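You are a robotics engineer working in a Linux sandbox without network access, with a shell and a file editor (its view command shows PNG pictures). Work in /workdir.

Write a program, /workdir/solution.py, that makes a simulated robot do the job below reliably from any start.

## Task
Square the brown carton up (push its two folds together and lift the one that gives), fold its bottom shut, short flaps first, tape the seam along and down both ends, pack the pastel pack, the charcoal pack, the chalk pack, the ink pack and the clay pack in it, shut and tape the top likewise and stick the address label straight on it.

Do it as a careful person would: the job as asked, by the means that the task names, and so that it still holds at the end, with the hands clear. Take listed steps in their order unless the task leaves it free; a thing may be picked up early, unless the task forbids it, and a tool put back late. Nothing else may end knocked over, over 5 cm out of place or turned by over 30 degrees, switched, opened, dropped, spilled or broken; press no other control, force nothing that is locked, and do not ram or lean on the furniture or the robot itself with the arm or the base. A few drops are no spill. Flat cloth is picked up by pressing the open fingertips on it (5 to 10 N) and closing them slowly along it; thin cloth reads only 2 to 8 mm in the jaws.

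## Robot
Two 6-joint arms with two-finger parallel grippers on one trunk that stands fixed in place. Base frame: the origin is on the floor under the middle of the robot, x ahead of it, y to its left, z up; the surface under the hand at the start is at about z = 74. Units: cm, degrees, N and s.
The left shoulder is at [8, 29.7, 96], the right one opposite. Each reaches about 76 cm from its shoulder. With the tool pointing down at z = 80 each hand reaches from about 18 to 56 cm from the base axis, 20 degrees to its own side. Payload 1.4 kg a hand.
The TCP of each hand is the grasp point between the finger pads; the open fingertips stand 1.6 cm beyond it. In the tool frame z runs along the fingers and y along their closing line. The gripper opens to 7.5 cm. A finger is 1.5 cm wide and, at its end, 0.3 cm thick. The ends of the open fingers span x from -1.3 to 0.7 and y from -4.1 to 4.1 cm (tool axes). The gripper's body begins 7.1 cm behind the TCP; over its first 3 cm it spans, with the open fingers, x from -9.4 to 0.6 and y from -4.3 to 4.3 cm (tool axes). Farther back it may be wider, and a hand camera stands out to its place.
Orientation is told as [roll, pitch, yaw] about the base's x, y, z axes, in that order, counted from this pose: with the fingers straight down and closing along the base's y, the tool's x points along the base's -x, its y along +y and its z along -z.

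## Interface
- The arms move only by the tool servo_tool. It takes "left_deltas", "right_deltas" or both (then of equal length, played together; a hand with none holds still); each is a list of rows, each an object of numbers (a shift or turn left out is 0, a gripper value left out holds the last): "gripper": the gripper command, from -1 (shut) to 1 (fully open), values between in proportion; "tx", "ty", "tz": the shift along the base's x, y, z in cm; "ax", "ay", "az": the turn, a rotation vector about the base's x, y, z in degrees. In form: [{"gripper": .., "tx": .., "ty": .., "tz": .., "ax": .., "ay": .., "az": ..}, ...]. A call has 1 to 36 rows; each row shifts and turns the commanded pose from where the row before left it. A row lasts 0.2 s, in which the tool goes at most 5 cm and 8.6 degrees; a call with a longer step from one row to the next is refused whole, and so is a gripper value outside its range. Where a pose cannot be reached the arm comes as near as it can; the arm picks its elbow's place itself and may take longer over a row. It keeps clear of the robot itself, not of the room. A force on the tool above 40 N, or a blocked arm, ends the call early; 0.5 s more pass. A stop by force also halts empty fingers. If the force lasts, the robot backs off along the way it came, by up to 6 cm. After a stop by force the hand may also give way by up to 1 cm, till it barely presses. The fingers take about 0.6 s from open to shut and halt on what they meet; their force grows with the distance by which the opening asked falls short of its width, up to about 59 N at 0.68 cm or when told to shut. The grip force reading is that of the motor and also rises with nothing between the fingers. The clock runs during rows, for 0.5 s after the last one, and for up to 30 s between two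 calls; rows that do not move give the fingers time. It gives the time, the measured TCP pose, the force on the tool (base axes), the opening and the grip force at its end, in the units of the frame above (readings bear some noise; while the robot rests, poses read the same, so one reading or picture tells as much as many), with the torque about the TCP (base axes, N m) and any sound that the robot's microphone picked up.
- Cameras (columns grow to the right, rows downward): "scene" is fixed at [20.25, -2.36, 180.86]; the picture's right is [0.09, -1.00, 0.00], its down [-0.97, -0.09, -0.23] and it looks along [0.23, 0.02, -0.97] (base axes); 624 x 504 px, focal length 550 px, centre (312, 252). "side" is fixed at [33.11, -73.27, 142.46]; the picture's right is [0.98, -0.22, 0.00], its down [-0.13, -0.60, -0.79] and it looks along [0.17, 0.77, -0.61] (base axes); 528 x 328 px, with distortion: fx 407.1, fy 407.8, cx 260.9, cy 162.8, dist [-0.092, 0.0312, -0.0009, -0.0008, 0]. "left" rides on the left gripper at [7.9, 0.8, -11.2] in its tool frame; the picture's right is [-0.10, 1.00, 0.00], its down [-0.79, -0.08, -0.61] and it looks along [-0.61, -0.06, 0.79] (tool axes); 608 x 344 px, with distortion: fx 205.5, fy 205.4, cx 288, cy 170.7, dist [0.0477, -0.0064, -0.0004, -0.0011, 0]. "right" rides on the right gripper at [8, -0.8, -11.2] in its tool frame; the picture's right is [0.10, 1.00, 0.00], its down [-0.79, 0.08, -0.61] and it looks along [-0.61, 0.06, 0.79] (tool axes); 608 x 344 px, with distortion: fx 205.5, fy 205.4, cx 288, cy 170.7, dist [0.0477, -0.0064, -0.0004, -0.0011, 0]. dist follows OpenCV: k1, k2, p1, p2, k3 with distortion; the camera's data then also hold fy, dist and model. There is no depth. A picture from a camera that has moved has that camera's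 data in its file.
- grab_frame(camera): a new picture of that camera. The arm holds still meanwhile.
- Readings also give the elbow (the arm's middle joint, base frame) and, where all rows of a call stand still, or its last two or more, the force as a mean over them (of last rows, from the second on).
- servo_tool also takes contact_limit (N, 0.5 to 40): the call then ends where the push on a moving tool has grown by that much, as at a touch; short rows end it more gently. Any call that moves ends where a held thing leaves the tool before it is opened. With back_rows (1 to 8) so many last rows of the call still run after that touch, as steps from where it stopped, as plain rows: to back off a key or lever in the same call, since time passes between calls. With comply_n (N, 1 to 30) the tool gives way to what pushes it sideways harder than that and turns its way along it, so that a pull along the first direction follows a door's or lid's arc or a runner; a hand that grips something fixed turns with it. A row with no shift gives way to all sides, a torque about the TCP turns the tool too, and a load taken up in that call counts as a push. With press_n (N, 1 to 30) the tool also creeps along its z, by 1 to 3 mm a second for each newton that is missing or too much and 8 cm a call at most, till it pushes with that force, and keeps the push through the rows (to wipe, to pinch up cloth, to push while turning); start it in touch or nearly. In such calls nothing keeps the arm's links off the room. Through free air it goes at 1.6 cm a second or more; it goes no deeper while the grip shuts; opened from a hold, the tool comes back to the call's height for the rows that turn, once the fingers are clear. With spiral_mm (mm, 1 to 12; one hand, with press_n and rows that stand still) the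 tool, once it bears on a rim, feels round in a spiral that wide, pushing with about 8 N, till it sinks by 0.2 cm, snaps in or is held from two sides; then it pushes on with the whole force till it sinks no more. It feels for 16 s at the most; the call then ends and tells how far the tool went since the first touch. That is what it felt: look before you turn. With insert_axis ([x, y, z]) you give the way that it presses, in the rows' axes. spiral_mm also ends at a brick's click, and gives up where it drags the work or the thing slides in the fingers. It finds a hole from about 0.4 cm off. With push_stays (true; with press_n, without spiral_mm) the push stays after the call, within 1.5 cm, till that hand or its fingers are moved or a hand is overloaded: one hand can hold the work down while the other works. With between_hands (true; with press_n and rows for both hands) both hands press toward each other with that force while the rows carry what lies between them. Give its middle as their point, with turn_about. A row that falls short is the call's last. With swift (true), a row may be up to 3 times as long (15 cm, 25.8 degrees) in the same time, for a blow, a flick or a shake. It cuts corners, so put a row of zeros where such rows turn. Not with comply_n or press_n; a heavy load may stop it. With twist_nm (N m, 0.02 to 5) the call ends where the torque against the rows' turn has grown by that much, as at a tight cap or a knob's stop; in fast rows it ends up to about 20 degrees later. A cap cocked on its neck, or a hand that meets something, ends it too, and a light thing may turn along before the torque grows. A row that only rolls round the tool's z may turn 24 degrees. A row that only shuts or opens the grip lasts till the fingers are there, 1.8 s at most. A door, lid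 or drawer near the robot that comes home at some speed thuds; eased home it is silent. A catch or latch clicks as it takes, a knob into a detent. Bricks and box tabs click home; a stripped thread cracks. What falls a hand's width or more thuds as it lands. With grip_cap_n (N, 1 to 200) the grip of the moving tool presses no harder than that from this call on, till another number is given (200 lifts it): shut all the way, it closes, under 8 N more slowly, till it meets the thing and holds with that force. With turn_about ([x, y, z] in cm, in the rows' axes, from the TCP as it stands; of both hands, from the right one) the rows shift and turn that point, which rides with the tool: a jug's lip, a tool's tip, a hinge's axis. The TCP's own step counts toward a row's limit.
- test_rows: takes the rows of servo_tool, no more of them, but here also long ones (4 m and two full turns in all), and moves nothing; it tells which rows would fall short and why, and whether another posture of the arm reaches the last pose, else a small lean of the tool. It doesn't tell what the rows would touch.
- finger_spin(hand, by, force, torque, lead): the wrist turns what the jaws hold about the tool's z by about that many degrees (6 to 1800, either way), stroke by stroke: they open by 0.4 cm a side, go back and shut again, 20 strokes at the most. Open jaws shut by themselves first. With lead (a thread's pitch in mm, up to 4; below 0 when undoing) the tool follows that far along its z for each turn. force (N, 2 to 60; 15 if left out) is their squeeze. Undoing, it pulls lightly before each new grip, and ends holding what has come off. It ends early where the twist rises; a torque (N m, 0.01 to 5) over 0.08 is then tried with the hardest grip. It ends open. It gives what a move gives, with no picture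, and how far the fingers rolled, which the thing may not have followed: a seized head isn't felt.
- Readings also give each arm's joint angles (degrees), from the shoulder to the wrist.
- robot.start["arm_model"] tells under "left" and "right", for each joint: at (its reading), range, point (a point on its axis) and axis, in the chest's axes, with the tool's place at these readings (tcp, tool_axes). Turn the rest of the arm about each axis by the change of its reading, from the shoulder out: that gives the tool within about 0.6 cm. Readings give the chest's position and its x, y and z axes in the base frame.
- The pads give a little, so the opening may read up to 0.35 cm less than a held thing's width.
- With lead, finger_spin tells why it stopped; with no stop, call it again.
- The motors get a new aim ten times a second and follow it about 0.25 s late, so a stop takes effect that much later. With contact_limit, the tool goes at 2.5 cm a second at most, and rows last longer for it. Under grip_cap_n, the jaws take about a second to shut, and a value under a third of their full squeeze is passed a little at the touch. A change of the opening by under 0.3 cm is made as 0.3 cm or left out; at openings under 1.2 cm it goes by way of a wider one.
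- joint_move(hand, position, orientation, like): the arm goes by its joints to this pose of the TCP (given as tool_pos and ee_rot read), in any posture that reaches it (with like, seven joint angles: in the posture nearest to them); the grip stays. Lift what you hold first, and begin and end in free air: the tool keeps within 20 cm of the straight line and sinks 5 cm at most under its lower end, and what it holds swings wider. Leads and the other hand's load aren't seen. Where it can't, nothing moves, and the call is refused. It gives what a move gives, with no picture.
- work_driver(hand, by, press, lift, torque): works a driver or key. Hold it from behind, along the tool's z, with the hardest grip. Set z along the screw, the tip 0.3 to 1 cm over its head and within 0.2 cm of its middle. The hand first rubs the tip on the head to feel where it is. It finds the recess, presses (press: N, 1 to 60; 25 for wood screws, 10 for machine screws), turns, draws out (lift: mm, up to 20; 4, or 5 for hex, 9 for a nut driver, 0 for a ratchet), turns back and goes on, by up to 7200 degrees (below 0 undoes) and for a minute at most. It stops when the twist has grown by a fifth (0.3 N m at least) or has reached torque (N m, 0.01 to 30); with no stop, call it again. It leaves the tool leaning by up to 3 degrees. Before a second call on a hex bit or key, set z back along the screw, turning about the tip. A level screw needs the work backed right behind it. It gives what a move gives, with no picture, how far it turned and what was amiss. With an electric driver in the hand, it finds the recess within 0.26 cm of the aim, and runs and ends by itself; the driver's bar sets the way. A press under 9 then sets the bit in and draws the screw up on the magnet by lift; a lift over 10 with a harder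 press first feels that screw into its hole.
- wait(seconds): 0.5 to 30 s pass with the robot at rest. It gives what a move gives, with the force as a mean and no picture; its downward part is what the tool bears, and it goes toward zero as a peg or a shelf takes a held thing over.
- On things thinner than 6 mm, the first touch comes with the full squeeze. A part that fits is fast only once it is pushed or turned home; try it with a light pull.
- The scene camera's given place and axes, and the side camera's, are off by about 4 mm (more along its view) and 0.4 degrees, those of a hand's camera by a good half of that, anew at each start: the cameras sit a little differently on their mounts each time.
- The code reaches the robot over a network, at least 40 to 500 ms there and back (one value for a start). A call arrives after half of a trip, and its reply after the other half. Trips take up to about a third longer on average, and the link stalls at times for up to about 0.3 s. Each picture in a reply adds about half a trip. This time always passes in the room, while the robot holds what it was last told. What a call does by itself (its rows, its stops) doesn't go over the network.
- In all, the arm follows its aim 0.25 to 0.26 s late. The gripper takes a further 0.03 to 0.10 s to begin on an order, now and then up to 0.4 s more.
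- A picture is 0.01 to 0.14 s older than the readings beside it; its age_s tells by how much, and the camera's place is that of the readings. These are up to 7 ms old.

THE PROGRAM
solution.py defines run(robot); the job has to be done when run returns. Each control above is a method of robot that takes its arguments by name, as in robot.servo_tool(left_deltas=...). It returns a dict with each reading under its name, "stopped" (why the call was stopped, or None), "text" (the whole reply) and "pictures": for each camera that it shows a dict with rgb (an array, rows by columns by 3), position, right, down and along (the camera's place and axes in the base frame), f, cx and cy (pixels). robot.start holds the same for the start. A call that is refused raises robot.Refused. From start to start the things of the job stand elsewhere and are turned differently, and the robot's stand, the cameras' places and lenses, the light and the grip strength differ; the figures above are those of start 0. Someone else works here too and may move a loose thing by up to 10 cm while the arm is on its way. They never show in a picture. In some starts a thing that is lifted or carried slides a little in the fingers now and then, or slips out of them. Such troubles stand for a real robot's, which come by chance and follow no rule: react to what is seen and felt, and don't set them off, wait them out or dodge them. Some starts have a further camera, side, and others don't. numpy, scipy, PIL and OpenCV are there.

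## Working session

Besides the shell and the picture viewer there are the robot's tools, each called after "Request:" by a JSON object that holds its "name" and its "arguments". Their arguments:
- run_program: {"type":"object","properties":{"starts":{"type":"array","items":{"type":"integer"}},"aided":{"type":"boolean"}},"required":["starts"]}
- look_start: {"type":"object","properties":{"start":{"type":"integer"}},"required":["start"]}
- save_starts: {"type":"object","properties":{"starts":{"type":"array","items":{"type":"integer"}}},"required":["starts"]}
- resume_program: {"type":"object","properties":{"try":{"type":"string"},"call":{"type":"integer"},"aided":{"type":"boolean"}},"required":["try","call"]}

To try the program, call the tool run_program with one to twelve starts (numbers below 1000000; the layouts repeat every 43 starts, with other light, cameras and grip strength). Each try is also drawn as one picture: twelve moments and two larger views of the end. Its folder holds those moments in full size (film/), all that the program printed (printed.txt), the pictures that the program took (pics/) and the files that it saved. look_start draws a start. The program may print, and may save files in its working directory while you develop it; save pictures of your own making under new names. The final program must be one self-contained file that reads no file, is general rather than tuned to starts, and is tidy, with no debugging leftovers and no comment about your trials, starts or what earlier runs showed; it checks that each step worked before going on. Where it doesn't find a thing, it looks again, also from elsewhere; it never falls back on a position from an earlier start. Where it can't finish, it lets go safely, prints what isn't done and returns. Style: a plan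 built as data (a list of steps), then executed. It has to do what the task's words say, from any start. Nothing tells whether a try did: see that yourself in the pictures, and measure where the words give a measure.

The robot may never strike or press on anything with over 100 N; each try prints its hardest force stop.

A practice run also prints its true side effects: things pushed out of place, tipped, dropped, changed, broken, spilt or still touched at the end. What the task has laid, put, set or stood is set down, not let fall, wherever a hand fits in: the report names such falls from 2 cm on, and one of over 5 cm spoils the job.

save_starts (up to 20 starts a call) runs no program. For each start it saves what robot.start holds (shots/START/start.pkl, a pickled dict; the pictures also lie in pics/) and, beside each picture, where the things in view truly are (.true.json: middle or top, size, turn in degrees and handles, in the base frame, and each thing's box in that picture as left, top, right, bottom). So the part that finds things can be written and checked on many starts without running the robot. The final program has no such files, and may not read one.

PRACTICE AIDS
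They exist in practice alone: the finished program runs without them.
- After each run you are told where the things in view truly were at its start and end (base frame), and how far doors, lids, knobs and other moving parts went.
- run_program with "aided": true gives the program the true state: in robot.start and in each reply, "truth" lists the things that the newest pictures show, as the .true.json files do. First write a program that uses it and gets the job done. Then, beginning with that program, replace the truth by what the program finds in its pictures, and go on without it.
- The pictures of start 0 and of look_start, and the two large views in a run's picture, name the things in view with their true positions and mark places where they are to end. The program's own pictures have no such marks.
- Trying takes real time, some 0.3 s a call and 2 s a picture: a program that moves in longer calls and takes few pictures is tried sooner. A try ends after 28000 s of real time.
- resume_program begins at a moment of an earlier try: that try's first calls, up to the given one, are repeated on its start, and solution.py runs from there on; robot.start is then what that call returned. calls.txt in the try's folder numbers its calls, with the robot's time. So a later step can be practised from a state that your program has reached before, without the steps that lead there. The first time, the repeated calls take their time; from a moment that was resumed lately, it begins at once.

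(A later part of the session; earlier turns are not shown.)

```bash
cd /workdir; cat parts/p8*
```

```text
# ---------------------------------------------------------------- the packs

PAD = vec(-0.3, 0, 0.9)
# Two stacks in the middle, clear of the short flaps' swing: how far across, the height of what is beneath, and the turn.
# The hand goes a little farther across than there is room, so that the light carton's wall comes to lie against it.
BERTHS = {"pastel": (4.7, 74.8, 0), "charcoal": (-4.5, 74.8, 0), "chalk": (-3.9, 77, 90), "ink": (4, 77.2, 0), "clay": (-4, 79.8, 90)}


def pack_pose(top, yaw, pitch=0, roll=0):
    return placing(PAD, top - Z, turn(Z, yaw) @ turn(X, roll) @ turn(Y, -pitch) @ DOWN)


def pack_opening(name):
    return min(PACKS[name][1][1] + 2.6, OPEN)


def grasp_pose(name, place, grasp):
    """The pose that takes a pack; a grasp is (yaw from the pack's, pitch, roll)."""
    return pack_pose(at_height(place, TABLE + PACKS[name][1][2]), place[2] + grasp[0], *grasp[1:])


def grasp_room(job, name, place, grasp):
    """How much more room a grasp leaves the left arm than it needs."""
    poses, width = [backed(grasp_pose(name, place, grasp), by) for by in (0, 5)], pack_opening(name)
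    joints, gap = job.room("left", poses, width, (name, "table"))
    return min(joints / 4 - 1, gap - 0.4, body_gap("left", told("left", *stacked(poses), job.errors["left"]), hand_balls(width)).min() - 2.3)


def pack_grasp(job, name, place):
    """The most upright grasp with which the left hand can take a pack, if there is one. After a failure it asks for more room."""
    grasps = [(flip, pitch, roll) for pitch in (0, 5, -5, 10, -10, 15, -15) for roll in (0, 5, -5, 10, -10) for flip in (0, 180)]
    grasps.sort(key=lambda grasp: abs(grasp[1]) + 2 * abs(grasp[2]))
    return next((grasp for grasp in grasps if grasp_room(job, name, place, grasp) > 0.3 * job.failures), None)


def lane(job, name, way):
    """Points that cover what a pack sweeps on a way."""
    return np.vstack([footprint(job.places[name] + share * way, PACKS[name][1]) for share in np.linspace(0.2, 1, 7)])


def drag_ways(job, name, near, avoid):
    """Shifts that bring a pack clear of the work place and of circles to avoid, and into easy reach if it has to come near; the best first."""
    place, ways, circles = job.places[name], [], np.array([(*job.work, 16), *avoid])
    for x in np.arange(job.front + 7, 70, 2):
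        for y in range(12, 44, 2):
            way, reach = vec(x - place[0], y - place[1], 0), norm(vec(x, y) - arm_base("left")[:2])
            end = footprint(place + way, PACKS[name][1])
            if 24 < reach < (51 if near else 64) and norm(way) > 2 and (norm(end[:, None, :2] - circles[:, :2]) > circles[:, 2]).all():
                on_way, at_end = job.gap(lane(job, name, way), name), job.gap(end, name)
                if at_end > 0.5:
                    ways.append((norm(way) + 0.7 * max(0, reach - 47) + 8 * max(0, 3 - at_end) + 12 * max(0, 1 - on_way), *way))
    return [vec(*way[1:]) for way in sorted(ways)[:80]]


def plan_drag(job, name, near, avoid):
    """The pose with the shut fingertips on a pack's top, and the way to draw it, if there is one.

    Best are steep fingers, which do not slide, on the rear of the top, where they do not tip it.
    """
    place, size = job.places[name], PACKS[name][1]
    outward, ways = heading(at_height(place, 0) - arm_base("left")), drag_ways(job, name, near, avoid)
    for leans, rear, gap in (((10, 20, 30, 39), 1, 1.5), ((30, 36, 41, 0, -15), 0.4, 1), ((20, 30, 36, 41, 0, -15), 0, 0.3), ((60, 66), 1, 0.3)):
        rotations = np.array([leaning(outward + aside, lean, roll) for lean in leans for aside in (0, 25, -25, 60) for roll in (0, 60, -60, 105, -105)])
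        for way in ways:
            rim = ((size[:2] / 2 - 0.9) / (abs(unit(way) @ turn(Z, place[2])[:, :2]) + 1e-6)).min()
            heel = at_height(place, TABLE + size[2]) - rear * rim * unit(way)
            points = heel + np.array([2.5 * Z, *np.linspace(0 * Z, way, 6)])[:, None] - rotations @ TIP
            q, margins = inverse("left", points, np.broadcast_to(rotations, (*points.shape, 3)))
            free = (margins.min(0) > 1.5) & (job.clearance("left", q, 0, (name, "table", *PACKS) if gap < 1 else (name, "table"), other=False).min(0) > gap)
            if free.any() and (not near or pack_grasp(job, name, place + way)):
                return placing(TIP, heel, rotations[free.argmax()]), way
    return None, None


def drag(job, name, near=False, avoid=(), first=True):
    """Draws a pack out of the way, or near; or else the pack that hinders this. Tells whether the hand could get at one."""
    place, (start, way) = job.places[name], plan_drag(job, name, near, avoid)
    swept, room = (lane(job, name, 0 * Z), 5) if start is None else (lane(job, name, way), 0)
    gap, other = min([(block_distance(job.solids[other], swept).min(), other) for other in PACKS.keys() & job.solids.keys() - {name}], default=(9, None))
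    if first and gap < room and drag(job, other, avoid=[*avoid, *[(x, y, room + 2.5) for x, y, _ in swept]], first=False):
        return True
    if start is None:
        return False
    job.travel("left", shifted(start, 2.5 * Z), width=0, hold=1)
    if job.seek_near(name) > 1.5:
        return True
    start = shifted(start, (job.places[name] - place) * (1, 1, 0))
    job.line("left", shifted(job.aim["left"], start[0] + 1.5 * Z - job.pose("left")[0]), speed=1, hold=1)
    job.settle("left", start[0] + 1.5 * Z, 0.25, 1)
    lag = (job.aim["left"][0] - job.pose("left")[0]) * (1, 1, 0)
    job.line("left", shifted(start, lag), pushing("left", shifted(start, lag), TIP, -5 * Z), speed=0.6, hold=1)
    dbg(job, "drag", name, place, way, np.degrees(np.arccos(-start[1][2, 2])), turn_between(DOWN, start[1]))
    level = job.spot("left", TIP)[2]
    for share in np.linspace(0, 1, int(norm(way) / 4) + 2)[1:]:
        job.line("left", pushing("left", shifted(start, share * way), TIP, 2.5 * unit(way) - 5 * Z), speed=1.2)
        if abs(job.spot("left", TIP)[2] - level) > 0.8:
            break
    job.line("left", job.pose("left"), shifted(job.pose("left"), 4 * Z), speed=1.5, hold=1)
    dbg(job, "dragged", name, job.spot("left", TIP), "slide")
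    job.note(name, place + way)
    job.seek_near(name)
    return True


def clear_work_place(job):
    """Draws aside the packs that lie where the carton is to stand, or behind that."""
    for name in PACKS:
        for tried in range(4):
            if job.places[name][1] < job.work[1] + 9.5 or norm(footprint(job.places[name], PACKS[name][1])[:, :2] - job.work).min() < 12.5:
                drag(job, name, first=tried < 2)


def clear_left_fold(job):
    """Draws aside the packs that would keep the left hand from its fold."""
    place = choose_flat_place(job)
    for name in PACKS:
        if fold_room(job, place)[0] > fold_room(job, place, name)[0] + 1.5:
            drag(job, name, avoid=[(*on(place, (22, 0, 0))[:2], 7)], first=False)


def reach_for(job, name):
    """Brings the open left hand over a pack, drawing that near first if need be. Tells the pose that takes it."""
    for tried in range(9):
        known = job.places[name]
        grasp = pack_grasp(job, name, known)
        if grasp is not None:
            job.travel("left", backed(grasp_pose(name, known, grasp), 4.5), width=pack_opening(name), hold=2)
            moved, place = job.seek_near(name), job.places[name]
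            if moved < 1.5 and abs(wrap(place[2] - known[2])) < 15 and grasp_room(job, name, place, grasp) > -0.5:
                dbg(job, "grasp", grasp)
                return grasp_pose(name, place, grasp)
        elif not drag(job, name, near=True, first=tried < 3):
            break
    raise Failed(f"the {name} pack cannot be reached")


def seize(job, name):
    """Takes a pack from the table. Tells how far its middle lies from the pads, along it."""
    size, pose = PACKS[name][1], reach_for(job, name)
    over = backed(pose, 2.8)
    job.line("left", shifted(over, job.aim["left"][0] - job.pose("left")[0]), speed=1.5, hold=1)
    job.settle("left", over[0], 0.2)
    job.shift("left", pose[0] - over[0], speed=0.6, hold=1)
    job.settle("left", pose[0], 0.35, 1)
    job.grip("left", 0, grip_cap_n=12)
    if abs(job.width("left") - size[1]) > 0.5:
        raise Failed(f"the fingers missed the {name} pack")
    place = find_pack(job.view("left"), name, around(job.places[name], 8))
    point, rotation = job.pose("left")
    offset = 0 if place is None else (at_height(place, point[2]) - point - rotation @ PAD) @ unit(rotation[:, 0] * (1, 1, 0))
    dbg(job, "seized", name, job.width("left"), offset, "pack")
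    job.forget(name)
    job.hold("left", name, np.array([(x * size[0], 0, size[2] / 2, 2.8) for x in (-0.25, 0.25)]))
    job.pack_taken_at = pose
    job.line("left", backed(job.aim["left"], 5), speed=2)
    return np.clip(offset, -1, 1)


def put_pack_back(job):
    name, pose = job.held["left"], job.pack_taken_at
    job.travel("left", backed(pose, 6), hold=1)
    job.line("left", backed(pose, 2), backed(pose, -0.1), speed=0.7, hold=1)
    job.grip("left", pack_opening(name))
    job.hold("left", None)
    job.note(name, job.places[name])
    job.line("left", backed(pose, 6))


def reachable(pose):
    """The pose, tipped away from the left shoulder as far as the arm needs to reach it."""
    axis = np.cross(pose[0] - arm_base("left"), Z)
    tipped = [placing(PAD, pose[0] + pose[1] @ PAD, turn(axis, angle) @ pose[1]) for angle in range(0, 40, 2)]
    return next((option for option in tipped if margin("left", option) > 3), tipped[-1])


def berth_pose(job, name, s, b, z, roll=0):
    """The pose that holds a pack's top so far along and across the carton, at a height."""
    place = job.places["carton"]
    along, across = axes(place)
    return reachable(pack_pose(at_height(place, z) + s * along + (b + job.off_across) * across, place[2] + BERTHS[name][2] - 180, 0, roll))


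def sight_carton(job):
    """Learns how far across from its known place the left hand's camera, between the long flaps, sees the carton."""
    place = job.places["carton"]
    seen = find_brown(job.view("left"), lambda values: carton_shape(values, UPRIGHT, job.flaps), place, 0.3)
    dbg(job, "carton from the hand", None if seen is None else (at_height(seen - place, 0) @ np.array(axes(place)).T, seen[2:] - place[2:]))
    if seen is not None and abs(seen[2] - place[2]) < 10:
        job.off_across = np.clip(at_height(seen - place, 0) @ axes(place)[1], -2.5, 2.5)


def lower_pack(job, name, entry, s, b):
    """Lowers a pack to its berth, the hand's body first and then its camera, and lets go of it if it got there."""
    size, (aside, floor, twist) = PACKS[name][1], BERTHS[name]
    top, roll, pose = floor + size[2], 0 if twist else 10 * np.sign(aside), partial(berth_pose, job, name)
    start = pose(*entry, 88.5 if twist else 86.5)
    job.line("left", start, speed=2, hold=1)
    job.settle("left", start[0], 0.3, 1)
    lag = (job.aim["left"][0] - job.pose("left")[0]) * (1, 1, 0)
    way = [pose(s, b, 88.5)] if twist else [pose(*entry, 84.2), pose(-0.8, entry[1], 83.6), pose(s, b, max(82, top + 1.3), roll)]
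    way.append(pose(s, b, top + 1.2, roll))
    job.line("left", *[shifted(step, lag) for step in way], speed=1.2, spin=5, hold=1)
    job.settle("left", way[-1][0], 0.3, 1)
    job.shift("left", -1.5 * Z, speed=0.7, hold=1)
    dbg(job, "stowed", name, b, job.pose("left")[0][2] - way[-1][0][2] + 1.2, job.force("left"), "pack")
    if job.pose("left")[0][2] < way[-1][0][2] + 0.5:
        job.grip("left", size[1] + 0.9)
        job.hold("left", None)
    out = backed((job.pose("left")[0], way[-1][1]), 3.2)
    job.line("left", out, way[0] if twist else pose(-0.3, entry[1], max(84, top + 3.5)), shifted(start, Z / 2), speed=2)


def stow(job, name, offset):
    """Puts the pack in the hand into the carton. Where the hand is held up, it tries a little to the side."""
    size, (aside, _, twist) = PACKS[name][1], BERTHS[name]
    entry, s = ((0, 0.3 * aside), 0) if twist else ((1.5, 0.2 * aside), np.clip(0.25 - offset, -0.8, 0.6))
    over = partial(berth_pose, job, name, *entry)
    for _ in range(3):
        job.travel("left", over(94.5 + size[2]), hold=2)
        if not job.moved("carton"):
            break
    if not twist:
        sight_carton(job)
    job.line("left", over(94.5 + size[2]), over(91), speed=2)
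    for nudge in (0, -1, -2, 1):
        if job.held["left"]:
            lower_pack(job, name, entry, s, aside + nudge)
    job.line("left", over(97), speed=2)
    if job.held["left"]:
        raise Failed("the hand did not get down into the carton")


def inside(job, name):
    """Whether a pack is seen in the carton."""
    carton = job.find("carton")
    place = find_pack(job.view(), name, around(carton, 11), BERTHS[name][1])
    dbg(job, "berth", name, None if place is None else (at_height(place, 0) - at_height(carton, 0)) @ np.array(axes(carton)).T, "pack")
    return place is not None


def pack(job, name):
    if name not in job.solids and inside(job, name):
        return
    steer(job, 90, 2.2)
    job.find(name)
    stow(job, name, seize(job, name))
    job.travel("left", ASIDE)
    if not inside(job, name) and job.seek(job.view(), name):
        raise Failed(f"the {name} pack is not in the carton")
```

```bash
cd /workdir; cat parts/p0* parts/p1*
```

```text
"""Squares up, tapes, packs, shuts and labels the brown carton.

Lengths are in cm, angles in degrees and forces in N, in the robot's base frame.
A pose is a pair (point, rotation matrix).
"""
import re
from contextlib import suppress
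from functools import partial

import cv2
import numpy as np
from scipy.ndimage import distance_transform_edt, map_coordinates
from scipy.optimize import minimize
from scipy.spatial.transform import Rotation

X, Y, Z = np.eye(3)
DOWN = np.diag([-1.0, 1.0, -1.0])
SIDE = {"left": 1, "right": -1}
UNMOVED = (np.zeros(3), np.eye(3))
TABLE = 74.0


class Failed(Exception):
    """A step did not work. It tells how many steps back the work has to be taken up again."""

    def __init__(self, words, back=0):
        super().__init__(words)
        self.back = back


def vec(*values):
    return np.array(values, float)


def norm(v):
    return np.linalg.norm(v, axis=-1)


def unit(v):
    return v / norm(v)[..., None]


def sin(degrees):
    return np.sin(np.radians(degrees))


def cos(degrees):
    return np.cos(np.radians(degrees))


def heading(v):
    return np.degrees(np.arctan2(v[..., 1], v[..., 0]))


def wrap(degrees, period=360):
    return (degrees + period / 2) % period - period / 2


def turn(axis, degrees):
    return Rotation.from_rotvec(np.multiply.outer(np.radians(degrees), unit(axis))).as_matrix()


def turn_between(a, b):
    return Rotation.from_matrix(b @ a.T).as_rotvec(degrees=True)


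def frame(z, x):
    """The rotation whose z axis is z and whose x axis is nearest to x."""
    z = unit(z)
    y = unit(np.cross(z, x))
    return np.stack([np.cross(y, z), y, z], -1)


def at_height(point, z):
    return vec(point[0], point[1], z)


def shifted(pose, by):
    return pose[0] + by, pose[1]


def backed(pose, by):
    """The pose drawn back along its fingers."""
    return pose[0] - by * pose[1][:, 2], pose[1]


def compose(outer, inner):
    return outer[0] + outer[1] @ inner[0], outer[1] @ inner[1]


def undo(pose):
    return -pose[0] @ pose[1], pose[1].T


def placing(spot, point, rotation):
    """The pose that puts a spot given in tool axes on a point."""
    return point - rotation @ spot, rotation


# ---------------------------------------------------------------- the arms

UPPER_ARM, FOREARM, WRIST, HAND, HAND_OFFSET, ELBOW_KINK = 26.4, 25.22, 7.4, 16.63, 4.4, 13.76
JOINT_LOW, JOINT_HIGH = vec(-148, -88, 27, -88, 2, -118), vec(173, 118, 175, 88, 178, 118)
JOINT_STIFFNESS = vec(80, 80, 80, 10, 10, 10) * 100
OPEN, NO_LOAD, OUT_OF_REACH = 7.5, np.zeros((0, 4)), "out of reach"


def arm_base(hand):
    return vec(6, 30 * SIDE[hand], 96)


def forward(hand, q):
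    """Tool point, tool axes and the chain shoulder, elbow, wrist, hand for joint angles (..., 6)."""
    s = SIDE[hand]
    q1, q2, q3, q4, q5, q6 = (q[..., i, None] for i in range(6))
    out = cos(q1) * X - s * sin(q1) * Y
    side = np.cross(Z, out)
    shoulder = arm_base(hand) + 2 * out
    elbow = shoulder + UPPER_ARM * (sin(q2) * out + cos(q2) * Z)
    wrist = elbow + FOREARM * (sin(q2 + q3 - ELBOW_KINK) * out + cos(q2 + q3 - ELBOW_KINK) * Z)
    link = sin(q2 + q3 + q4) * out + cos(q2 + q3 + q4) * Z
    root = wrist + WRIST * link
    z = sin(q5) * link - s * cos(q5) * side
    across = sin(q5) * side + s * cos(q5) * link
    y = cos(q6) * across - s * sin(q6) * np.cross(z, across)
    x = np.cross(y, z)
    return root + HAND * z + HAND_OFFSET * x, np.stack([x, y, z], -1), (shoulder, elbow, wrist, root)


def inverse(hand, point, rotation):
    """Joint angles for poses, and their margin in degrees; an arm near full stretch has little margin, too."""
    s = SIDE[hand]
    x, y, z = (rotation[..., i] for i in range(3))
    d = point - HAND * z - HAND_OFFSET * x - arm_base(hand)
    out = unit(d * (1, 1, 0))
    side = np.cross(Z, out)
    swing = np.degrees(np.arcsin(np.clip((z * side).sum(-1), -1, 1)))
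    pitch = np.degrees(np.arctan2(-z[..., 2], (z * out).sum(-1)))
    link = cos(pitch)[..., None] * out - sin(pitch)[..., None] * Z
    u, v = (d * out).sum(-1) - 2 - WRIST * cos(pitch), d[..., 2] + WRIST * sin(pitch)
    span = np.hypot(u, v)
    bend = np.degrees(np.arccos(np.clip((span ** 2 - UPPER_ARM ** 2 - FOREARM ** 2) / (2 * UPPER_ARM * FOREARM), -1, cos(14.5))))
    q2 = np.degrees(np.arctan2(u, v) - np.arctan2(FOREARM * sin(bend), UPPER_ARM + FOREARM * cos(bend)))
    q3 = bend + ELBOW_KINK
    across = cos(swing)[..., None] * side - sin(swing)[..., None] * link
    roll = np.degrees(np.arctan2((np.cross(across, y) * z).sum(-1), (across * y).sum(-1)))
    q = np.stack([-s * heading(d), q2, q3, pitch - q2 - q3 + 90, 90 + s * swing, -s * roll], -1)
    slack = UPPER_ARM + FOREARM - span
    return q, np.minimum(np.minimum(q - JOINT_LOW, JOINT_HIGH - q).min(-1), 2.5 * (slack - 0.4))


def stacked(poses):
    return np.array([pose[0] for pose in poses]), np.array([pose[1] for pose in poses])


def truly(hand, q, errors):
    """The pose of an arm that reads these joint angles, given the errors of its six joints and of its place."""
    return shifted(forward(hand, q + errors[:6]), errors[6:])


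def told(hand, points, rotations, errors):
    """The joint angles that an arm with these errors reads at true poses."""
    return inverse(hand, points - errors[6:], rotations)[0] - errors[:6]


def commands(hand, poses, errors):
    """What to ask of an arm with these errors; at a joint's limit, the tool's turn gives way."""
    points, rotations = stacked(poses)
    for _ in range(3):
        q = np.clip(told(hand, points, rotations, errors), JOINT_LOW + 1, JOINT_HIGH - 1)
        rotations = truly(hand, q, errors)[1]
    return list(zip(*forward(hand, q)[:2]))


def pushing(hand, pose, spot, force):
    """The aim with which the soft joints bring a spot of the tool to bear with this force at this pose."""
    q = inverse(hand, *pose)[0]
    point, rotation, _ = forward(hand, q + np.vstack([np.zeros(6), 0.01 * np.eye(6)]))
    spots = point + rotation @ spot
    torque = (spots[1:] - spots[0]) @ force / np.radians(0.01)
    return forward(hand, np.clip(q + np.degrees(torque / JOINT_STIFFNESS), JOINT_LOW + 1, JOINT_HIGH - 1))[:2]


def bearing(hand, spot, point, rotation, force):
    """The aim with which a spot of the tool bears on a point with this force."""
    return pushing(hand, placing(spot, point, rotation), spot, force)


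def hand_balls(width):
    """Balls (x, y, z, radius) in tool axes that fill the gripper and its camera."""
    finger = [(-0.3, 0.2, 1.0, 0.6), (-0.6, 0.3, -0.8, 1.0), (-2.2, 0.3, -1.0, 0.7), (-0.8, 0.7, -3.2, 1.3),
              (-3.8, 0.5, -3.4, 1.2), (-1.0, 0.9, -5.8, 1.5), (-4.0, 0.8, -5.8, 1.5), (-6.6, 0.6, -6.0, 1.3)]
    balls = [(x, s * (y + width / 2), z, r) for x, y, z, r in finger for s in (-1, 1)]
    balls += [(x, y, -8.8, 1.8) for x in (-1.2, -4.4, -7.6) for y in (-3, 0, 3)]
    balls += [(-4.4, 0, -12.5, 3.3), (1.5, 0, -12, 1.0), (4.5, 0, -12, 1.0), (8.5, 0, -12.2, 2.0)]
    return np.array(balls)


def arm_balls(hand, q, balls):
    """Centres (..., n, 3) and radii (n) of the balls of a whole arm."""
    point, rotation, (shoulder, elbow, wrist, root) = forward(hand, q)
    motor = root + 5.2 * np.cross(unit(root - wrist), unit(np.cross(Z, wrist - arm_base(hand))))
    links = [elbow + f * (wrist - elbow) for f in (0, 0.25, 0.5, 0.75, 1)] + [root, motor, (shoulder + elbow) / 2]
    tool = point[..., None, :] + balls[:, :3] @ np.swapaxes(rotation, -1, -2)
    return np.concatenate([np.stack(links, -2), tool], -2), np.r_[5, 4, 3.6, 3.6, 4, 4, 3.4, 4.5, balls[:, 3]]


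def block(centre, half, rotation=np.eye(3)):
    return vec(*centre), rotation, vec(*half)


def block_distance(solid, points):
    centre, rotation, half = solid
    d = np.abs((points - centre) @ rotation) - half
    return norm(np.maximum(d, 0)) + np.minimum(d.max(-1), 0)


BODY = {"body plate": block((-4, 0, 82.5), (20.5, 45, 3.7)), "body mast": block((-4.4, 0, 130), (2.5, 2.5, 45)),
        **{f"body {hand}": block(arm_base(hand) - 4 * Z, (5, 4.5, 7.2)) for hand in SIDE}}


def body_gap(hand, q, balls):
    """The least gap between an arm and the robot's body, or between its hand and its own upper arm."""
    centres, radii = arm_balls(hand, q, balls)
    shoulder, elbow = (point[..., None, :] for point in forward(hand, q)[2][:2])
    tool = centres[..., -len(balls):, :] - shoulder
    share = np.clip((tool * (elbow - shoulder)).sum(-1, keepdims=True) / UPPER_ARM ** 2, 0, 1)
    gaps = [block_distance(solid, centres) - radii for solid in BODY.values()]
    return np.concatenate(gaps + [norm(tool - share * (elbow - shoulder)) - balls[:, 3] - 3.3], -1).min(-1)


def part_way(a, b, share):
    return a[0] + share * (b[0] - a[0]), Rotation.from_rotvec(share * turn_between(a[1], b[1]), degrees=True).as_matrix() @ a[1]


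def paced(hand, way):
    """A pose for each row of a way through four sets of joint angles, slower at its ends."""
    f = np.linspace(0, 3, 241)
    q = np.array([np.interp(f, range(4), joint) for joint in way.T]).T
    points, rotations, _ = forward(hand, q)
    spins = Rotation.from_matrix(rotations[1:] @ np.swapaxes(rotations[:-1], 1, 2)).magnitude()
    rows = np.max([norm(np.diff(points, axis=0)) / 4.6, np.degrees(spins) / 8, np.abs(np.diff(q, axis=0)).max(1) / 10], 0)
    rows = np.r_[0, np.cumsum(rows * np.interp(f[1:], (0, 0.3, 2.6, 3), (1.6, 1, 1, 1.8)) + 1e-6)]
    marks = np.interp(np.linspace(0, rows[-1], int(rows[-1]) + 2)[1:], rows, f)
    return list(zip(*forward(hand, np.array([np.interp(marks, range(4), joint) for joint in way.T]).T)[:2]))


class Rig:
    """Moves the arms, and knows what they must keep clear of."""

    def __init__(self, robot):
        self.robot, self.reading, self.sounds = robot, robot.start, ""
        self.adrift = set()
        self.errors = dict.fromkeys(SIDE, np.zeros(9))
        self.aim, self.asked = ({hand: self.read_pose(hand) for hand in SIDE} for _ in range(2))
        self.held, self.load = dict.fromkeys(SIDE), dict.fromkeys(SIDE, NO_LOAD)
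        self.solids = {"table": block((80, 0, TABLE - 5), (70, 120, 5)), **BODY}
        self.random = np.random.default_rng(0)

    def read_pose(self, hand):
        rotation = Rotation.from_euler("xyz", self.reading[hand + "_ee_rot"], degrees=True).as_matrix()
        return vec(*self.reading[hand + "_tool_pos"]), rotation @ DOWN

    def corrected(self, hand, pose):
        return truly(hand, inverse(hand, *pose)[0], self.errors[hand])

    def pose(self, hand):
        return self.corrected(hand, self.read_pose(hand))

    def spot(self, hand, spot):
        point, rotation = self.pose(hand)
        return point + rotation @ spot

    def width(self, hand):
        return self.reading[hand + "_width"]

    def force(self, hand):
        return vec(*self.reading[hand + "_force"])

    def hold(self, hand, name, balls=NO_LOAD):
        """Keeps what a hand carries, and its bulk as balls in tool axes."""
        self.held[hand], self.load[hand] = name, balls

    def call(self, control, **arguments):
        reply = getattr(self.robot, control)(**arguments)
        self.sounds += "".join(line for line in reply["text"].splitlines() if "heard" in line)
        if "left_tool_pos" in reply:
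            self.reading = reply
        return reply

    def wait(self, seconds):
        self.call("wait", seconds=seconds)

    def rows(self, hand, path):
        """The rows that lead a hand through poses, and what it has been asked after none, one and more of them."""
        rows, asked = [], [self.asked[hand]]
        for pose in commands(hand, path, self.errors[hand]):
            shift, spin = pose[0] - asked[-1][0], turn_between(asked[-1][1], pose[1])
            share = 1 / max(1, norm(shift) / 4.95, norm(spin) / 8.5)
            rows.append(dict(zip(("tx", "ty", "tz", "ax", "ay", "az"), (share * np.r_[shift, spin]).round(4).tolist())))
            asked.append(part_way(asked[-1], pose, share))
        return rows, asked

    def play(self, paths, widths=None, hold=0, may_stop=False, **options):
        """Runs the hands through lists of poses, a row each. Where they may stop, it tells why they did.

        A hand goes on where it grazes the edge of its reach, and where a thing that it only pushed leaves its open fingers.
        """
        count, done, lost = max(len(path) for path in paths.values()) + hold, 0, 0
        paths = {hand: path + path[-1:] * (count - len(path)) for hand, path in paths.items()}
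        while done < count:
            parts = {hand: self.rows(hand, path[done:done + 36]) for hand, path in paths.items()}
            for hand, width in (widths or {}).items():
                parts[hand][0][0]["gripper"] = float(np.clip(2 * width / OPEN - 1, -1, 1))
            reply = self.call("servo_tool", **{hand + "_deltas": rows for hand, (rows, _) in parts.items()}, **options)
            short = re.search(r"(left|right) hand out of reach.*?row (\d+):.*?short by ([\d.]+) cm and ([\d.]+)", reply["text"])
            played, stop = int(short[2]) if short else min(36, count - done), reply["stopped"]
            done += played
            for hand, (_, asked) in parts.items():
                self.aim[hand], self.asked[hand] = paths[hand][done - 1], asked[played]
            if stop:
                self.take_up(*paths)
            elif short:
                hand, lost = short[1], lost + float(short[3]) + float(short[4]) / 5 + 0.2
                self.adrift.add(hand)
                if lost > 3 or "other arm" in short[0]:
                    stop, self.asked[hand] = OUT_OF_REACH, parts[hand][1][played - 1]
                    self.aim[hand] = self.corrected(hand, self.asked[hand])
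            if stop:
                gone = re.search(r"row (\d+) \((left|right) hand\): the held thing left", stop)
                if gone and not self.held[gone[2]] and self.width(gone[2]) > 1:
                    done -= max(played - int(gone[1]), 1)
                elif may_stop:
                    return stop
                else:
                    raise Failed(f"the move was stopped: {stop}")
        return None

    def take_up(self, *hands):
        """Goes on from where the hands are read to be."""
        for hand in hands:
            self.aim[hand], self.asked[hand] = self.pose(hand), self.read_pose(hand)
            self.adrift.add(hand)

    def strayed(self, hand):
        """Whether a hand is farther from what it was asked than its load explains."""
        (point, rotation), asked = self.read_pose(hand), self.asked[hand]
        return max(norm(point - asked[0]), norm(turn_between(rotation, asked[1])) / 2.5) > (11 if self.held[hand] == "gun" else 3.8)

    def rejoin(self, hand):
        """Brings a hand that was stopped or has fallen short back to where it was asked to be, if it is in free air."""
        if hand in self.adrift and self.clearance(hand, inverse(hand, *self.aim[hand])[0]) > 2:
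            point, rotation = self.asked[hand]
            with suppress(self.robot.Refused):
                self.call("joint_move", hand=hand, position=point.tolist(), like=self.reading[hand + "_joint angles"],
                          orientation=Rotation.from_matrix(rotation @ DOWN).as_euler("xyz", degrees=True).tolist())
                self.adrift.remove(hand)

    def follow(self, ways, speed=3.0, spin=7.0, **options):
        """Moves the hands together on straight lines through lists of poses."""
        paths = {hand: [self.aim[hand]] for hand in ways}
        for goals in zip(*ways.values()):
            count = 1
            for hand, goal in zip(ways, goals):
                last = paths[hand][-1]
                joints = np.abs(inverse(hand, *goal)[0] - inverse(hand, *last)[0]).max()
                count = max(count, norm(goal[0] - last[0]) / speed, norm(turn_between(last[1], goal[1])) / spin, joints / 9)
            for hand, goal in zip(ways, goals):
                last = paths[hand][-1]
                paths[hand] += [part_way(last, goal, share) for share in np.linspace(0, 1, int(count + 1.9999))[1:]]
        return self.play({hand: path[1:] for hand, path in paths.items()}, **options)

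    def line(self, hand, *poses, width=None, **options):
        return self.follow({hand: poses}, widths=None if width is None else {hand: width}, **options)

    def shift(self, hand, by, **options):
        return self.line(hand, shifted(self.aim[hand], by), **options)

    def grip(self, hand, width, **options):
        if self.line(hand, self.aim[hand], width=width, hold=3, may_stop=True, **options):
            self.wait(0.5)

    def settle(self, hand, point, within=0.2, tries=2):
        """Takes out what friction and load leave between the tool and a point."""
        for _ in range(tries):
            error = point - self.pose(hand)[0]
            if norm(error) > within:
                self.shift(hand, error, hold=1)

    def clearance(self, hand, q, width=None, ignore=(), other=True):
        """The least gap between an arm, with its load, and the solids and the other arm."""
        balls = np.vstack([hand_balls(self.width(hand) if width is None else width), self.load[hand]])
        centres, radii = arm_balls(hand, q, balls)
        gaps = [(block_distance(solid, centres) - radii).min(-1) for name, solid in self.solids.items()
                if not name.startswith(ignore)]
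        gaps.append(body_gap(hand, told(hand, *forward(hand, q)[:2], self.errors[hand]), balls[:len(hand_balls(0))]) - 0.7)
        if other:
            far = "right" if hand == "left" else "left"
            balls = np.vstack([hand_balls(self.width(far)), self.load[far]])
            others, sizes = arm_balls(far, inverse(far, *self.pose(far))[0], balls)
            squares = (centres ** 2).sum(-1)[..., None] + (others ** 2).sum(-1) - 2 * centres @ others.T
            gaps.append((np.sqrt(np.maximum(squares, 0)) - radii[:, None] - sizes).min((-1, -2)) - 3.5)
        return np.min(gaps, 0)

    def route(self, hand, goal, width):
        """Joint angles through which an arm gets to a pose with room to spare."""
        (start, _), (end, margin) = inverse(hand, *self.aim[hand]), inverse(hand, *goal)
        if margin < 0:
            raise Failed(f"the {hand} arm cannot reach {goal[0].round()}")
        ends = self.clearance(hand, np.array([start, end]), width)
        f = np.linspace(0, 1, 25)
        wanted = np.minimum(3, np.minimum(ends[0] - 0.3 + 8 * f, ends[1] - 0.3 + 8 * (1 - f)))
        mix = np.array([np.interp(f, (0, 1 / 3, 2 / 3, 1), row) for row in np.eye(4)]).T
        best, cost, spread = start + np.linspace(0, 1, 4)[:, None] * (end - start), np.inf, 0
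        for spread in (0, 15, 25, 25, 15, 30, 10, 20, 10, 30, 10, 5):
            ways = best + np.zeros((60 if spread else 1, 1, 1))
            ways[:, 1:3] += spread * self.random.normal(size=(len(ways), 1, 6)) * (0.7, 1, 1, 1, 1, 0.5)
            ways[:, 1:3] += spread * self.random.normal(size=(len(ways), 2, 6)) * 0.4
            ways[:, 1:3] = np.clip(ways[:, 1:3], JOINT_LOW + (5, 60, 32, 2, 8, 0), JOINT_HIGH - (5, 5, 4, 2, 8, 0))
            ways[:, 1:3, 2] = np.maximum(ways[:, 1:3, 2], 75 - ways[:, 1:3, 1])
            lack = np.maximum(wanted - self.clearance(hand, mix @ ways, width), 0).max(-1)
            costs = 400 * lack + np.abs(np.diff(ways, axis=1)).max(-1).sum(-1)
            if costs.min() < cost:
                best, cost, short = ways[costs.argmin()], costs.min(), lack[costs.argmin()]
            if short < 0.2:
                break
        if short > 2:
            raise Failed(f"the {hand} arm finds no free way to {goal[0].round()}")
        return best

    def travel(self, hand, goal, width=None, hold=0):
        """Moves a hand through free air, round what is in the way."""
        for _ in range(3):
            if self.strayed(hand):
                dbg(self, "STRAYED", hand, self.read_pose(hand)[0] - self.asked[hand][0], turn_between(self.asked[hand][1], self.read_pose(hand)[1]))
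                self.take_up(hand)
            self.rejoin(hand)
            way = self.route(hand, goal, None if width is None else max(width, self.width(hand)))
            stop = self.play({hand: paced(hand, way)}, None if width is None else {hand: width}, hold, may_stop=True)
            if stop != OUT_OF_REACH and (stop or not self.strayed(hand)):
                break
        if stop:
            raise Failed(f"the move was stopped: {stop}")
        self.rejoin(hand)
```

```bash
cd /workdir; cat parts/p2* parts/p3*
```

```text
# ---------------------------------------------------------------- pictures

# Hues as (log red/green, log blue/green), counted from the blue mat's.
HUES = {
    "mat": [(0, 0), (0.08, -0.03), (-0.06, 0.04)],
    "grey": [(0.24, -0.17), (0.32, -0.25)],
    "brown": [(0.48, -0.48), (0.56, -0.58)],
    "orange": [(0.7, -0.72), (0.82, -0.95), (0.92, -1.3)],
    "yellow": [(0.42, -0.9), (0.5, -1.3)],
    "red": [(0.72, -0.3), (1.0, -0.34), (1.35, -0.5)],
    "green": [(0.05, -0.42), (-0.15, -0.56), (-0.35, -0.72)],
    "blue": [(0.1, 0.17), (0, 0.3), (-0.12, 0.45)],
}
COLOURS = list(HUES) + ["dark", "white", "hidden"]
HIDDEN = COLOURS.index("hidden")
MAT_TONE = vec(-0.25, 0.16, 4.7)
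CORNERS = np.array([(x, y, z) for x in (-1, 1) for y in (-1, 1) for z in (-1, 1)])


def colour_map(rgb):
    """For each pixel, its place in COLOURS."""
    log = np.log(cv2.GaussianBlur(rgb.astype(np.float32), (0, 0), 0.6) + 4)
    tone = np.stack([log[..., 0] - log[..., 1], log[..., 2] - log[..., 1], log.mean(-1)], -1)
    mat = (norm(tone[..., :2] - MAT_TONE[:2]) < 0.2) & (tone[..., 2] > 3.8)
    tone -= np.median(tone[mat], 0) if mat.sum() > 3000 else MAT_TONE
    colours = np.argmin([np.min([np.hypot(tone[..., 0] - a, tone[..., 1] - b) for a, b in hues], 0) for hues in HUES.values()], 0)
    mat = (norm(tone[..., :2]) < 0.1).astype(np.float32)
    light = tone[..., 2] - cv2.blur(mat * tone[..., 2], (51, 51)) / (cv2.blur(mat, (51, 51)) + 0.02)
    grey = colours == COLOURS.index("grey")
    colours[grey & (light < -0.3)] = COLOURS.index("dark")
    colours[grey & (light > 0.3)] = COLOURS.index("white")
    return colours.astype(np.uint8)


def corners(solid):
    centre, rotation, half = solid
    return centre + (CORNERS * half) @ rotation.T


def hand_parts(pose, width):
    """The fingers and the gripper's body as convex sets of points."""
    finger = np.array([(x, y, z) for z, wide, thick in ((1.8, 1.2, 0.5), (-4.5, 7, 2.4), (-7.1, 9, 2.4))
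                       for x in (0.9, -wide) for y in (width / 2 - 0.15, width / 2 + thick)])
    body = corners(block((-4.4, 0, -8.6), (5.2, 5.5, 1.7)))
    return [pose[0] + part @ pose[1].T for part in (finger, finger * (1, -1, 1), body)]


class View:
    """A picture sorted into colours, with the robot's own arms blanked."""

    def __init__(self, picture, rig=None, correction=UNMOVED):
        rotation = Rotation.from_matrix(np.array([picture[name] for name in ("right", "down", "along")]).T).as_matrix()
        self.origin, self.axes = compose(correction, (vec(*picture["position"]), rotation))
        self.focal = vec(picture["f"], picture.get("fy", picture["f"]))
        self.centre = vec(picture["cx"], picture["cy"])
        self.rgb = picture["rgb"]
        if "dist" in picture:
            matrix = np.array([(self.focal[0], 0, self.centre[0]), (0, self.focal[1], self.centre[1]), (0, 0, 1)])
            self.rgb = cv2.undistort(self.rgb, matrix, vec(*picture["dist"]))
        self.colours = colour_map(self.rgb)
        hidden = (self.rgb.max(-1) == 0).astype(np.uint8) if "dist" in picture else np.zeros_like(self.colours)
        for hand in SIDE if rig else ():
            pose = rig.pose(hand)
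            hidden |= self.outline(hand_parts(pose, rig.width(hand)))
            if norm(pose[0] - self.origin) > 15:
                centres, radii = arm_balls(hand, inverse(hand, *pose)[0], hand_balls(0)[-4:])
                for pixel, depth, radius in zip(self.project(centres), self.depth(centres), radii + 1):
                    if depth > radius:
                        cv2.circle(hidden, tuple(pixel.astype(int).tolist()), int(self.focal[0] * radius / depth), 1, -1)
        self.colours[hidden > 0] = HIDDEN

    def depth(self, points):
        return (points - self.origin) @ self.axes[:, 2]

    def project(self, points):
        local = (points - self.origin) @ self.axes
        return self.centre + self.focal * np.clip(local[..., :2] / np.maximum(local[..., 2:], 0.5), -20, 20)

    def on_level(self, pixels, z):
        """Where the sight lines of pixels meet a height."""
        rays = np.concatenate([(pixels - self.centre) / self.focal, np.ones_like(pixels[..., :1])], -1) @ self.axes.T
        return self.origin + rays * (z - self.origin[2]) / np.minimum(rays[..., 2:], -1e-3)

    def weights(self, other=0.0, **weights):
        return np.array([weights.get(name, 0 if name == "hidden" else other) for name in COLOURS], np.float32)[self.colours]

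    def colour_at(self, points):
        pixels = self.project(points).round().astype(int)
        inside = ((pixels >= 0) & (pixels < self.colours.shape[::-1])).all(-1)
        pixels = pixels * inside[..., None]
        return np.array(COLOURS)[np.where(inside, self.colours[pixels[..., 1], pixels[..., 0]], HIDDEN)]

    def outline(self, parts):
        """The pixels that convex sets of points cover."""
        mask = np.zeros_like(self.colours)
        for part in parts:
            if self.depth(part).max() > 1:
                cv2.fillConvexPoly(mask, cv2.convexHull((self.project(part) * 16).round().astype(np.int32)), 1, shift=4)
        return mask

    def blank(self, *solids):
        self.colours[self.outline([corners(solid) for solid in solids]) > 0] = HIDDEN

    def share(self, parts, *colours):
        """The part of an outline's visible pixels that has one of these colours, and their number."""
        seen = self.colours[(self.outline(parts) > 0) & (self.colours != HIDDEN)]
        return np.isin(seen, [COLOURS.index(name) for name in colours]).sum() / max(len(seen), 1), len(seen)

    def patches(self, z, least, *colours):
        """The points, at a height, of each patch of these colours that covers so many square cm; largest first."""
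        mask = np.isin(self.colours, [COLOURS.index(name) for name in colours]).astype(np.uint8)
        mask = cv2.morphologyEx(cv2.morphologyEx(mask, cv2.MORPH_OPEN, np.ones((2, 2))), cv2.MORPH_CLOSE, np.ones((3, 3)))
        count, labels, stats, _ = cv2.connectedComponentsWithStats(mask)
        found = []
        for label in 1 + np.flatnonzero(stats[1:, 4] > 12):
            points = self.on_level(np.argwhere(labels == label)[:, ::-1].astype(float), z)
            area = np.sum(self.depth(points) ** 3) / self.focal.prod() / (self.origin[2] - z)
            if area > least:
                found.append((area, points))
        return [points for _, points in sorted(found, key=lambda item: -item[0])]

    def spots(self, z, apart, *colours):
        """The thickest spots of these colours, at a height and so far apart."""
        mask = np.isin(self.colours, [COLOURS.index(name) for name in colours]).astype(np.uint8)
        thickness = cv2.distanceTransform(cv2.morphologyEx(mask, cv2.MORPH_CLOSE, np.ones((2, 2))), cv2.DIST_L2, 5)
        rows, columns = np.nonzero((thickness >= cv2.dilate(thickness, np.ones((7, 7)))) & (thickness > 1.5))
        points = self.on_level(np.stack([columns, rows], -1).astype(float), z)
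        sizes, found = thickness[rows, columns] * self.depth(points) / self.focal[0], []
        for i in np.argsort(-sizes):
            if 0.45 < sizes[i] < 5 and all(norm(points[i, :2] - other) > apart for other in found):
                found.append(points[i, :2])
        return found

    def fit(self, layers, starts, steps, doubt=lambda values: 0):
        """The values with which a shape best covers its colours.

        Each layer is a function from values to convex parts, with a weight for each pixel.
        """
        def cost(values):
            return doubt(values) - sum(cv2.sumElems(cv2.copyTo(weights, self.outline(shape(values))))[0] for shape, weights in layers)

        def refine(values, scale):
            simplex = values + scale * np.vstack([np.zeros(len(steps)), np.diag(steps)])
            return minimize(cost, values, method="Nelder-Mead", options=dict(initial_simplex=simplex, xatol=0.1 * scale, fatol=1e9)).x

        best = min((refine(values, 1) for values in sorted((vec(*start) for start in starts), key=cost)[:4]), key=cost)
        return refine(refine(best, 0.5), 0.25)

# ---------------------------------------------------------------- the things; a place is (x, y, yaw)

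PACKS = {"pastel": ("orange", vec(8.5, 5.6, 2.4)), "charcoal": ("dark", vec(10, 4, 2.2)),
         "chalk": ("green", vec(8.2, 5.2, 2.8)), "ink": ("blue", vec(6.2, 4.2, 4)), "clay": ("red", vec(7, 4.5, 2.4))}
LABEL, LABEL_Z = vec(11.4, 7.6, 0), 81.5
GUN_Z, ROLL, ROLLER, GUN_WEIGHT_AT = 76.9, vec(13, 2.6, 0), vec(23.5, -3.5, 0), vec(11, 1, 0)
HANDLE = block((0.3, 0, 0), (6.3, 1.15, 1.5))
HALF_LONG, HALF_SHORT, FLAP = 11.2, 7.7, 7.5
FLAPS = ("left", "right", "near", "far")
BOTTOM_UP, UPRIGHT, LID = 91.3, 83.9, 0.55  # the heights of the upper short flaps' creases, and of the shut lid over them


def on(place, local, z=0):
    """Points given in a place's own axes, their heights counted from z."""
    return vec(place[0], place[1], z) + np.asarray(local) @ turn(Z, place[2]).T


def standing(place, size, floor=TABLE):
    return block((place[0], place[1], floor + size[2] / 2), vec(*size) / 2, turn(Z, place[2]))


def disc(centre, radius, low, high):
    return np.array([centre + vec(radius * cos(a), radius * sin(a), z) for a in range(0, 360, 20) for z in (low, high)])


def flat_panels(place):
    panels = ((7.5, 22, 25.3, 0.2), (-11, 15, 24.5, 0.4), (11, 15, 24.5, 0.8), (-7.5, 22, 25.3, 1.1))
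    return [block(on(place, (s, 0, up), TABLE), (long / 2, wide / 2, 0.18), turn(Z, place[2])) for s, long, wide, up in panels]


def flat_shape(place):
    return [corners(panel) for panel in flat_panels(place)]


def gun_handle(place):
    return [on(place, corners(HANDLE), GUN_Z), on(place, disc(ROLL, 3.6, 2.7, 2.8), GUN_Z)]


def gun_roll(place):
    return [on(place, disc(ROLL, 5.3, -2.4, 2.4), GUN_Z)]


def label_shape(place, z=LABEL_Z):
    return [corners(standing(place, LABEL, z))]


def middle(points):
    return points[:, :2].mean(0)


def find_flat(view, near=None):
    """The place of the flat carton; its yaw runs along its length, to the left."""
    weights = view.weights(brown=1, mat=-1)
    spots = [near[:2]] if near is not None else [middle(p) for p in view.patches(TABLE, 60, "brown") if middle(p)[0] < 70]
    starts = [(x + dx, y + dy, yaw) for x, y in spots[:3] for dx in (-4, 0, 4) for dy in (-4, 0, 4) for yaw in range(50, 131, 10)]
    if starts:
        place = view.fit([(flat_shape, weights)], starts, (2, 2, 5))
        rim = on(place, [(21.5 * side, 4 * i, 1) for side in (-1, 1) for i in range(-2, 3)]
                 + [(5 * i, 15.5 * side, 1) for side in (-1, 1) for i in range(-3, 4)], TABLE)
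        if view.share(flat_shape(place), "brown")[0] > 0.85 and np.mean(view.colour_at(rim) == "brown") < 0.2:
            return place
    return None


def axes(place):
    """The ways along the carton to its left end, and across it away from the robot."""
    return turn(Z, place[2]) @ X, turn(Z, place[2]) @ -Y


def tube_shape(place):
    """The walls of the squared carton that lies on a long side; a fourth value is the angle at its corners."""
    along, across = axes(place)
    foot = [at_height(place, TABLE) + side * HALF_LONG * along for side in (-1, 1)]
    ring = foot + [point + 2 * HALF_SHORT * (sin(place[3]) * Z + cos(place[3]) * along) for point in foot[::-1]]
    return [np.array([point + end * across for point in (ring[i - 1], ring[i]) for end in (-12.4, 12.4)]) for i in range(4)]


def carton_shape(place, crease, flaps):
    """The standing carton with its flaps folded by these angles; a fourth value is the angle at its corners."""
    a, b = turn(Z, place[2] + (90 - place[3]) / 2) @ X * HALF_LONG, turn(Z, place[2] + (90 + place[3]) / 2) @ X * HALF_SHORT
    parts, floor = [], []
    for out, edge, angle in zip((a, -a, b, -b), (b, b, a, a), (flaps[name] for name in FLAPS)):
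        rim = at_height(place, crease + 0.2) + out + np.array([edge, -edge])
        inward = -unit(out - edge * (out @ edge) / (edge @ edge))
        floor.append(rim - (crease + 0.2 - TABLE) * Z)
        parts += [np.vstack([rim, floor[-1]]), np.vstack([rim, rim + FLAP * (cos(angle) * Z + sin(angle) * inward)])]
    return parts + [np.vstack(floor)] * (crease == UPRIGHT)


def find_brown(view, shape, near, slack=4):
    """The place and corner angle with which a shape of the carton fits the picture."""
    weights = view.weights(brown=1, orange=0.5, mat=-1)
    expected, scale = np.r_[near[:3], 90], vec(1, 1, 4, slack)
    far = [middle(patch) for patch in view.patches(TABLE + 10, 80, "brown", "orange") if norm(middle(patch) - near[:2]) < 25]
    for starts in ([expected + (x, y, yaw, 0) for x in (-2, 0, 2) for y in (-2, 0, 2) for yaw in (-10, 0, 10)],
                   [(x, y, near[2] + yaw, 90) for x, y in far[:2] for yaw in range(-90, 90, 15)]):
        if starts:
            place = view.fit([(shape, weights)], starts, (1, 1, 4, 4), lambda values: 4 * np.abs((values - expected) / scale).sum())
            bare, count = view.share(shape(place), "mat")
            brown = view.share(shape(place), "brown", "orange")[0]
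            if bare < 0.06 and brown > 0.55 and count > 0.15 * view.outline(shape(place)).sum():
                return place
    return None


def find_pack(view, name, likely, floor=TABLE):
    """The place of a pack that lies flat at a height, at a spot that is likely."""
    colour, size = PACKS[name]

    def shape(place, grown=0):
        return [corners(standing(place, size + (grown, grown, 0), floor))]

    def band(place):
        return [on(place, size * [(x, y, 1) for x in (0.14, 0.42) for y in (-0.46, 0.46)], floor)]

    body = view.weights(-1, **{"grey": 0.3, "white": 0.3, "brown": -0.7, colour: 1})
    layers = [(shape, 1.3 * body), (lambda place: shape(place, 1.6), -0.3 * body), (band, view.weights(white=0.7, **{colour: -0.7}))]
    best, best_mark = None, 0.55
    for x, y in [spot for spot in view.spots(floor + size[2], 4, colour) if likely(spot)][:8]:
        starts = [(x + d * cos(yaw), y + d * sin(yaw), yaw) for yaw in range(0, 360, 20) for d in (0, 1.5, 3)]
        place = view.fit(layers, starts, (1, 1, 8))
        (own, count), (wide, wide_count) = (view.share(shape(place, grown), colour, "white", "grey") for grown in (0, 2.4))
        spill = (wide * wide_count - own * count) / max(wide_count - count, 1)
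        mark = min(own, 3 * view.share(shape(place), colour)[0], 0.2 + view.share(band(place), "white", "grey")[0],
                   1.3 * count / max(view.outline(shape(place)).sum(), 1)) - 0.6 * max(spill - 0.25, 0)
        if mark > best_mark and all(likely(on(place, (side * size[0] / 2, 0, 0))[:2]) for side in (-1, 1)):
            best, best_mark = place, mark
    return best


def find_gun(view, near=None):
    """The place of the tape gun's handle; its yaw points to the nose."""
    layers = [(gun_handle, view.weights(-1, red=1)), (gun_roll, view.weights(-1, red=0.5, orange=1, yellow=0.5, brown=0.4))]
    spots = [middle(patch) for patch in view.patches(GUN_Z + 2, 8, "red")]
    starts = [(*(spot - turn(Z, yaw)[:2] @ part), yaw) for spot in spots for part in (0 * ROLL, ROLL) for yaw in range(-180, 180, 15)]
    starts = starts if near is None else [near] + [start for start in starts if norm(near[:2] - start[:2]) < 14]
    if starts:
        place = view.fit(layers, starts, (1, 1, 5))
        (red, count), (roll, _) = view.share(gun_handle(place)[:1], "red"), view.share(gun_roll(place), "red", "orange", "brown")
        if red > 0.7 and roll > 0.7 and count > 0.4 * view.outline(gun_handle(place)[:1]).sum() > 0:
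            return place
    return None


def find_label(view, z=LABEL_Z, near=None):
    """The place of the address label; its yaw runs along its length."""
    weights = view.weights(-1, white=1, grey=-0.2, dark=-0.5)
    best, best_mark = None, 0.45
    for patch in view.patches(z, 25, "white"):
        x, y = middle(patch)
        if np.ptp(patch, axis=0).max() > 20 or (norm(near[:2] - (x, y)) > 14 if near is not None else not (45 < x < 95 and -45 < y < 5)):
            continue
        place = view.fit([(lambda p: label_shape(p, z), weights)], [(x, y, yaw) for yaw in range(-90, 90, 10)], (1, 1, 5))
        rim = on(place, [(x, y, 0) for x in range(-2, 7) for y in (-4.8, 4.8)], z)
        mark = view.share(label_shape(place, z), "white", "grey")[0] - np.mean(view.colour_at(rim) == "white")
        if mark > best_mark:
            best, best_mark = vec(place[0], place[1], wrap(place[2], 180)), mark
    return best


def find_room(view):
    """The table's front edge, and solids for the wall, its window sill, the board and the cloth."""
    patches = view.patches(TABLE, 40, "mat")
    if not patches:
        raise Failed("the table is not in view")
    mat = np.vstack([patch for patch in patches if abs(middle(patch)[1] - 5) < 50 and 15 < middle(patch)[0] < 95])
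    front, left = np.percentile(mat[:, 0], 0.3), np.percentile(mat[:, 1], 99.8)
    lines = np.arange(0, 31, 3)
    ends = np.array([np.max(mat[abs(mat[:, 1] - y) < 1, 0], initial=55) for y in lines])
    slope = np.median([(ends[j] - ends[i]) / (lines[j] - lines[i]) for j in range(len(lines)) for i in range(j)])
    board = (np.median(ends - slope * lines), 0, -np.degrees(np.arctan(np.clip(slope, -0.3, 0.3))))
    right = max([y for y in range(-20, 0) if view.colour_at(on(board, (3.5, y, 0), TABLE)) == "mat"], default=-20)
    solids = {"wall": block((50, max(left, 40) + 6, 110), (90, 5, 60)), "sill": block((front - 37.5, max(left, 40), 98), (40, 5, 3)),
              "board": block(on(board, (5, right + 30, 95)), (5, 30, 21), turn(Z, board[2]))}
    cloth = [patch for patch in view.patches(TABLE + 2, 25, "yellow") if middle(patch)[1] < -30]
    low, high = np.percentile(cloth[0], (0.5, 99.5), axis=0) if cloth else (vec(35, -70, 76), vec(65, -42, 76))
    solids["cloth"] = block((low + high) / 2, (high - low) / 2 + (0, 0, 3))
    return front, solids


def around(place, distance):
    return lambda spot: norm(spot - place[:2]) < distance
```

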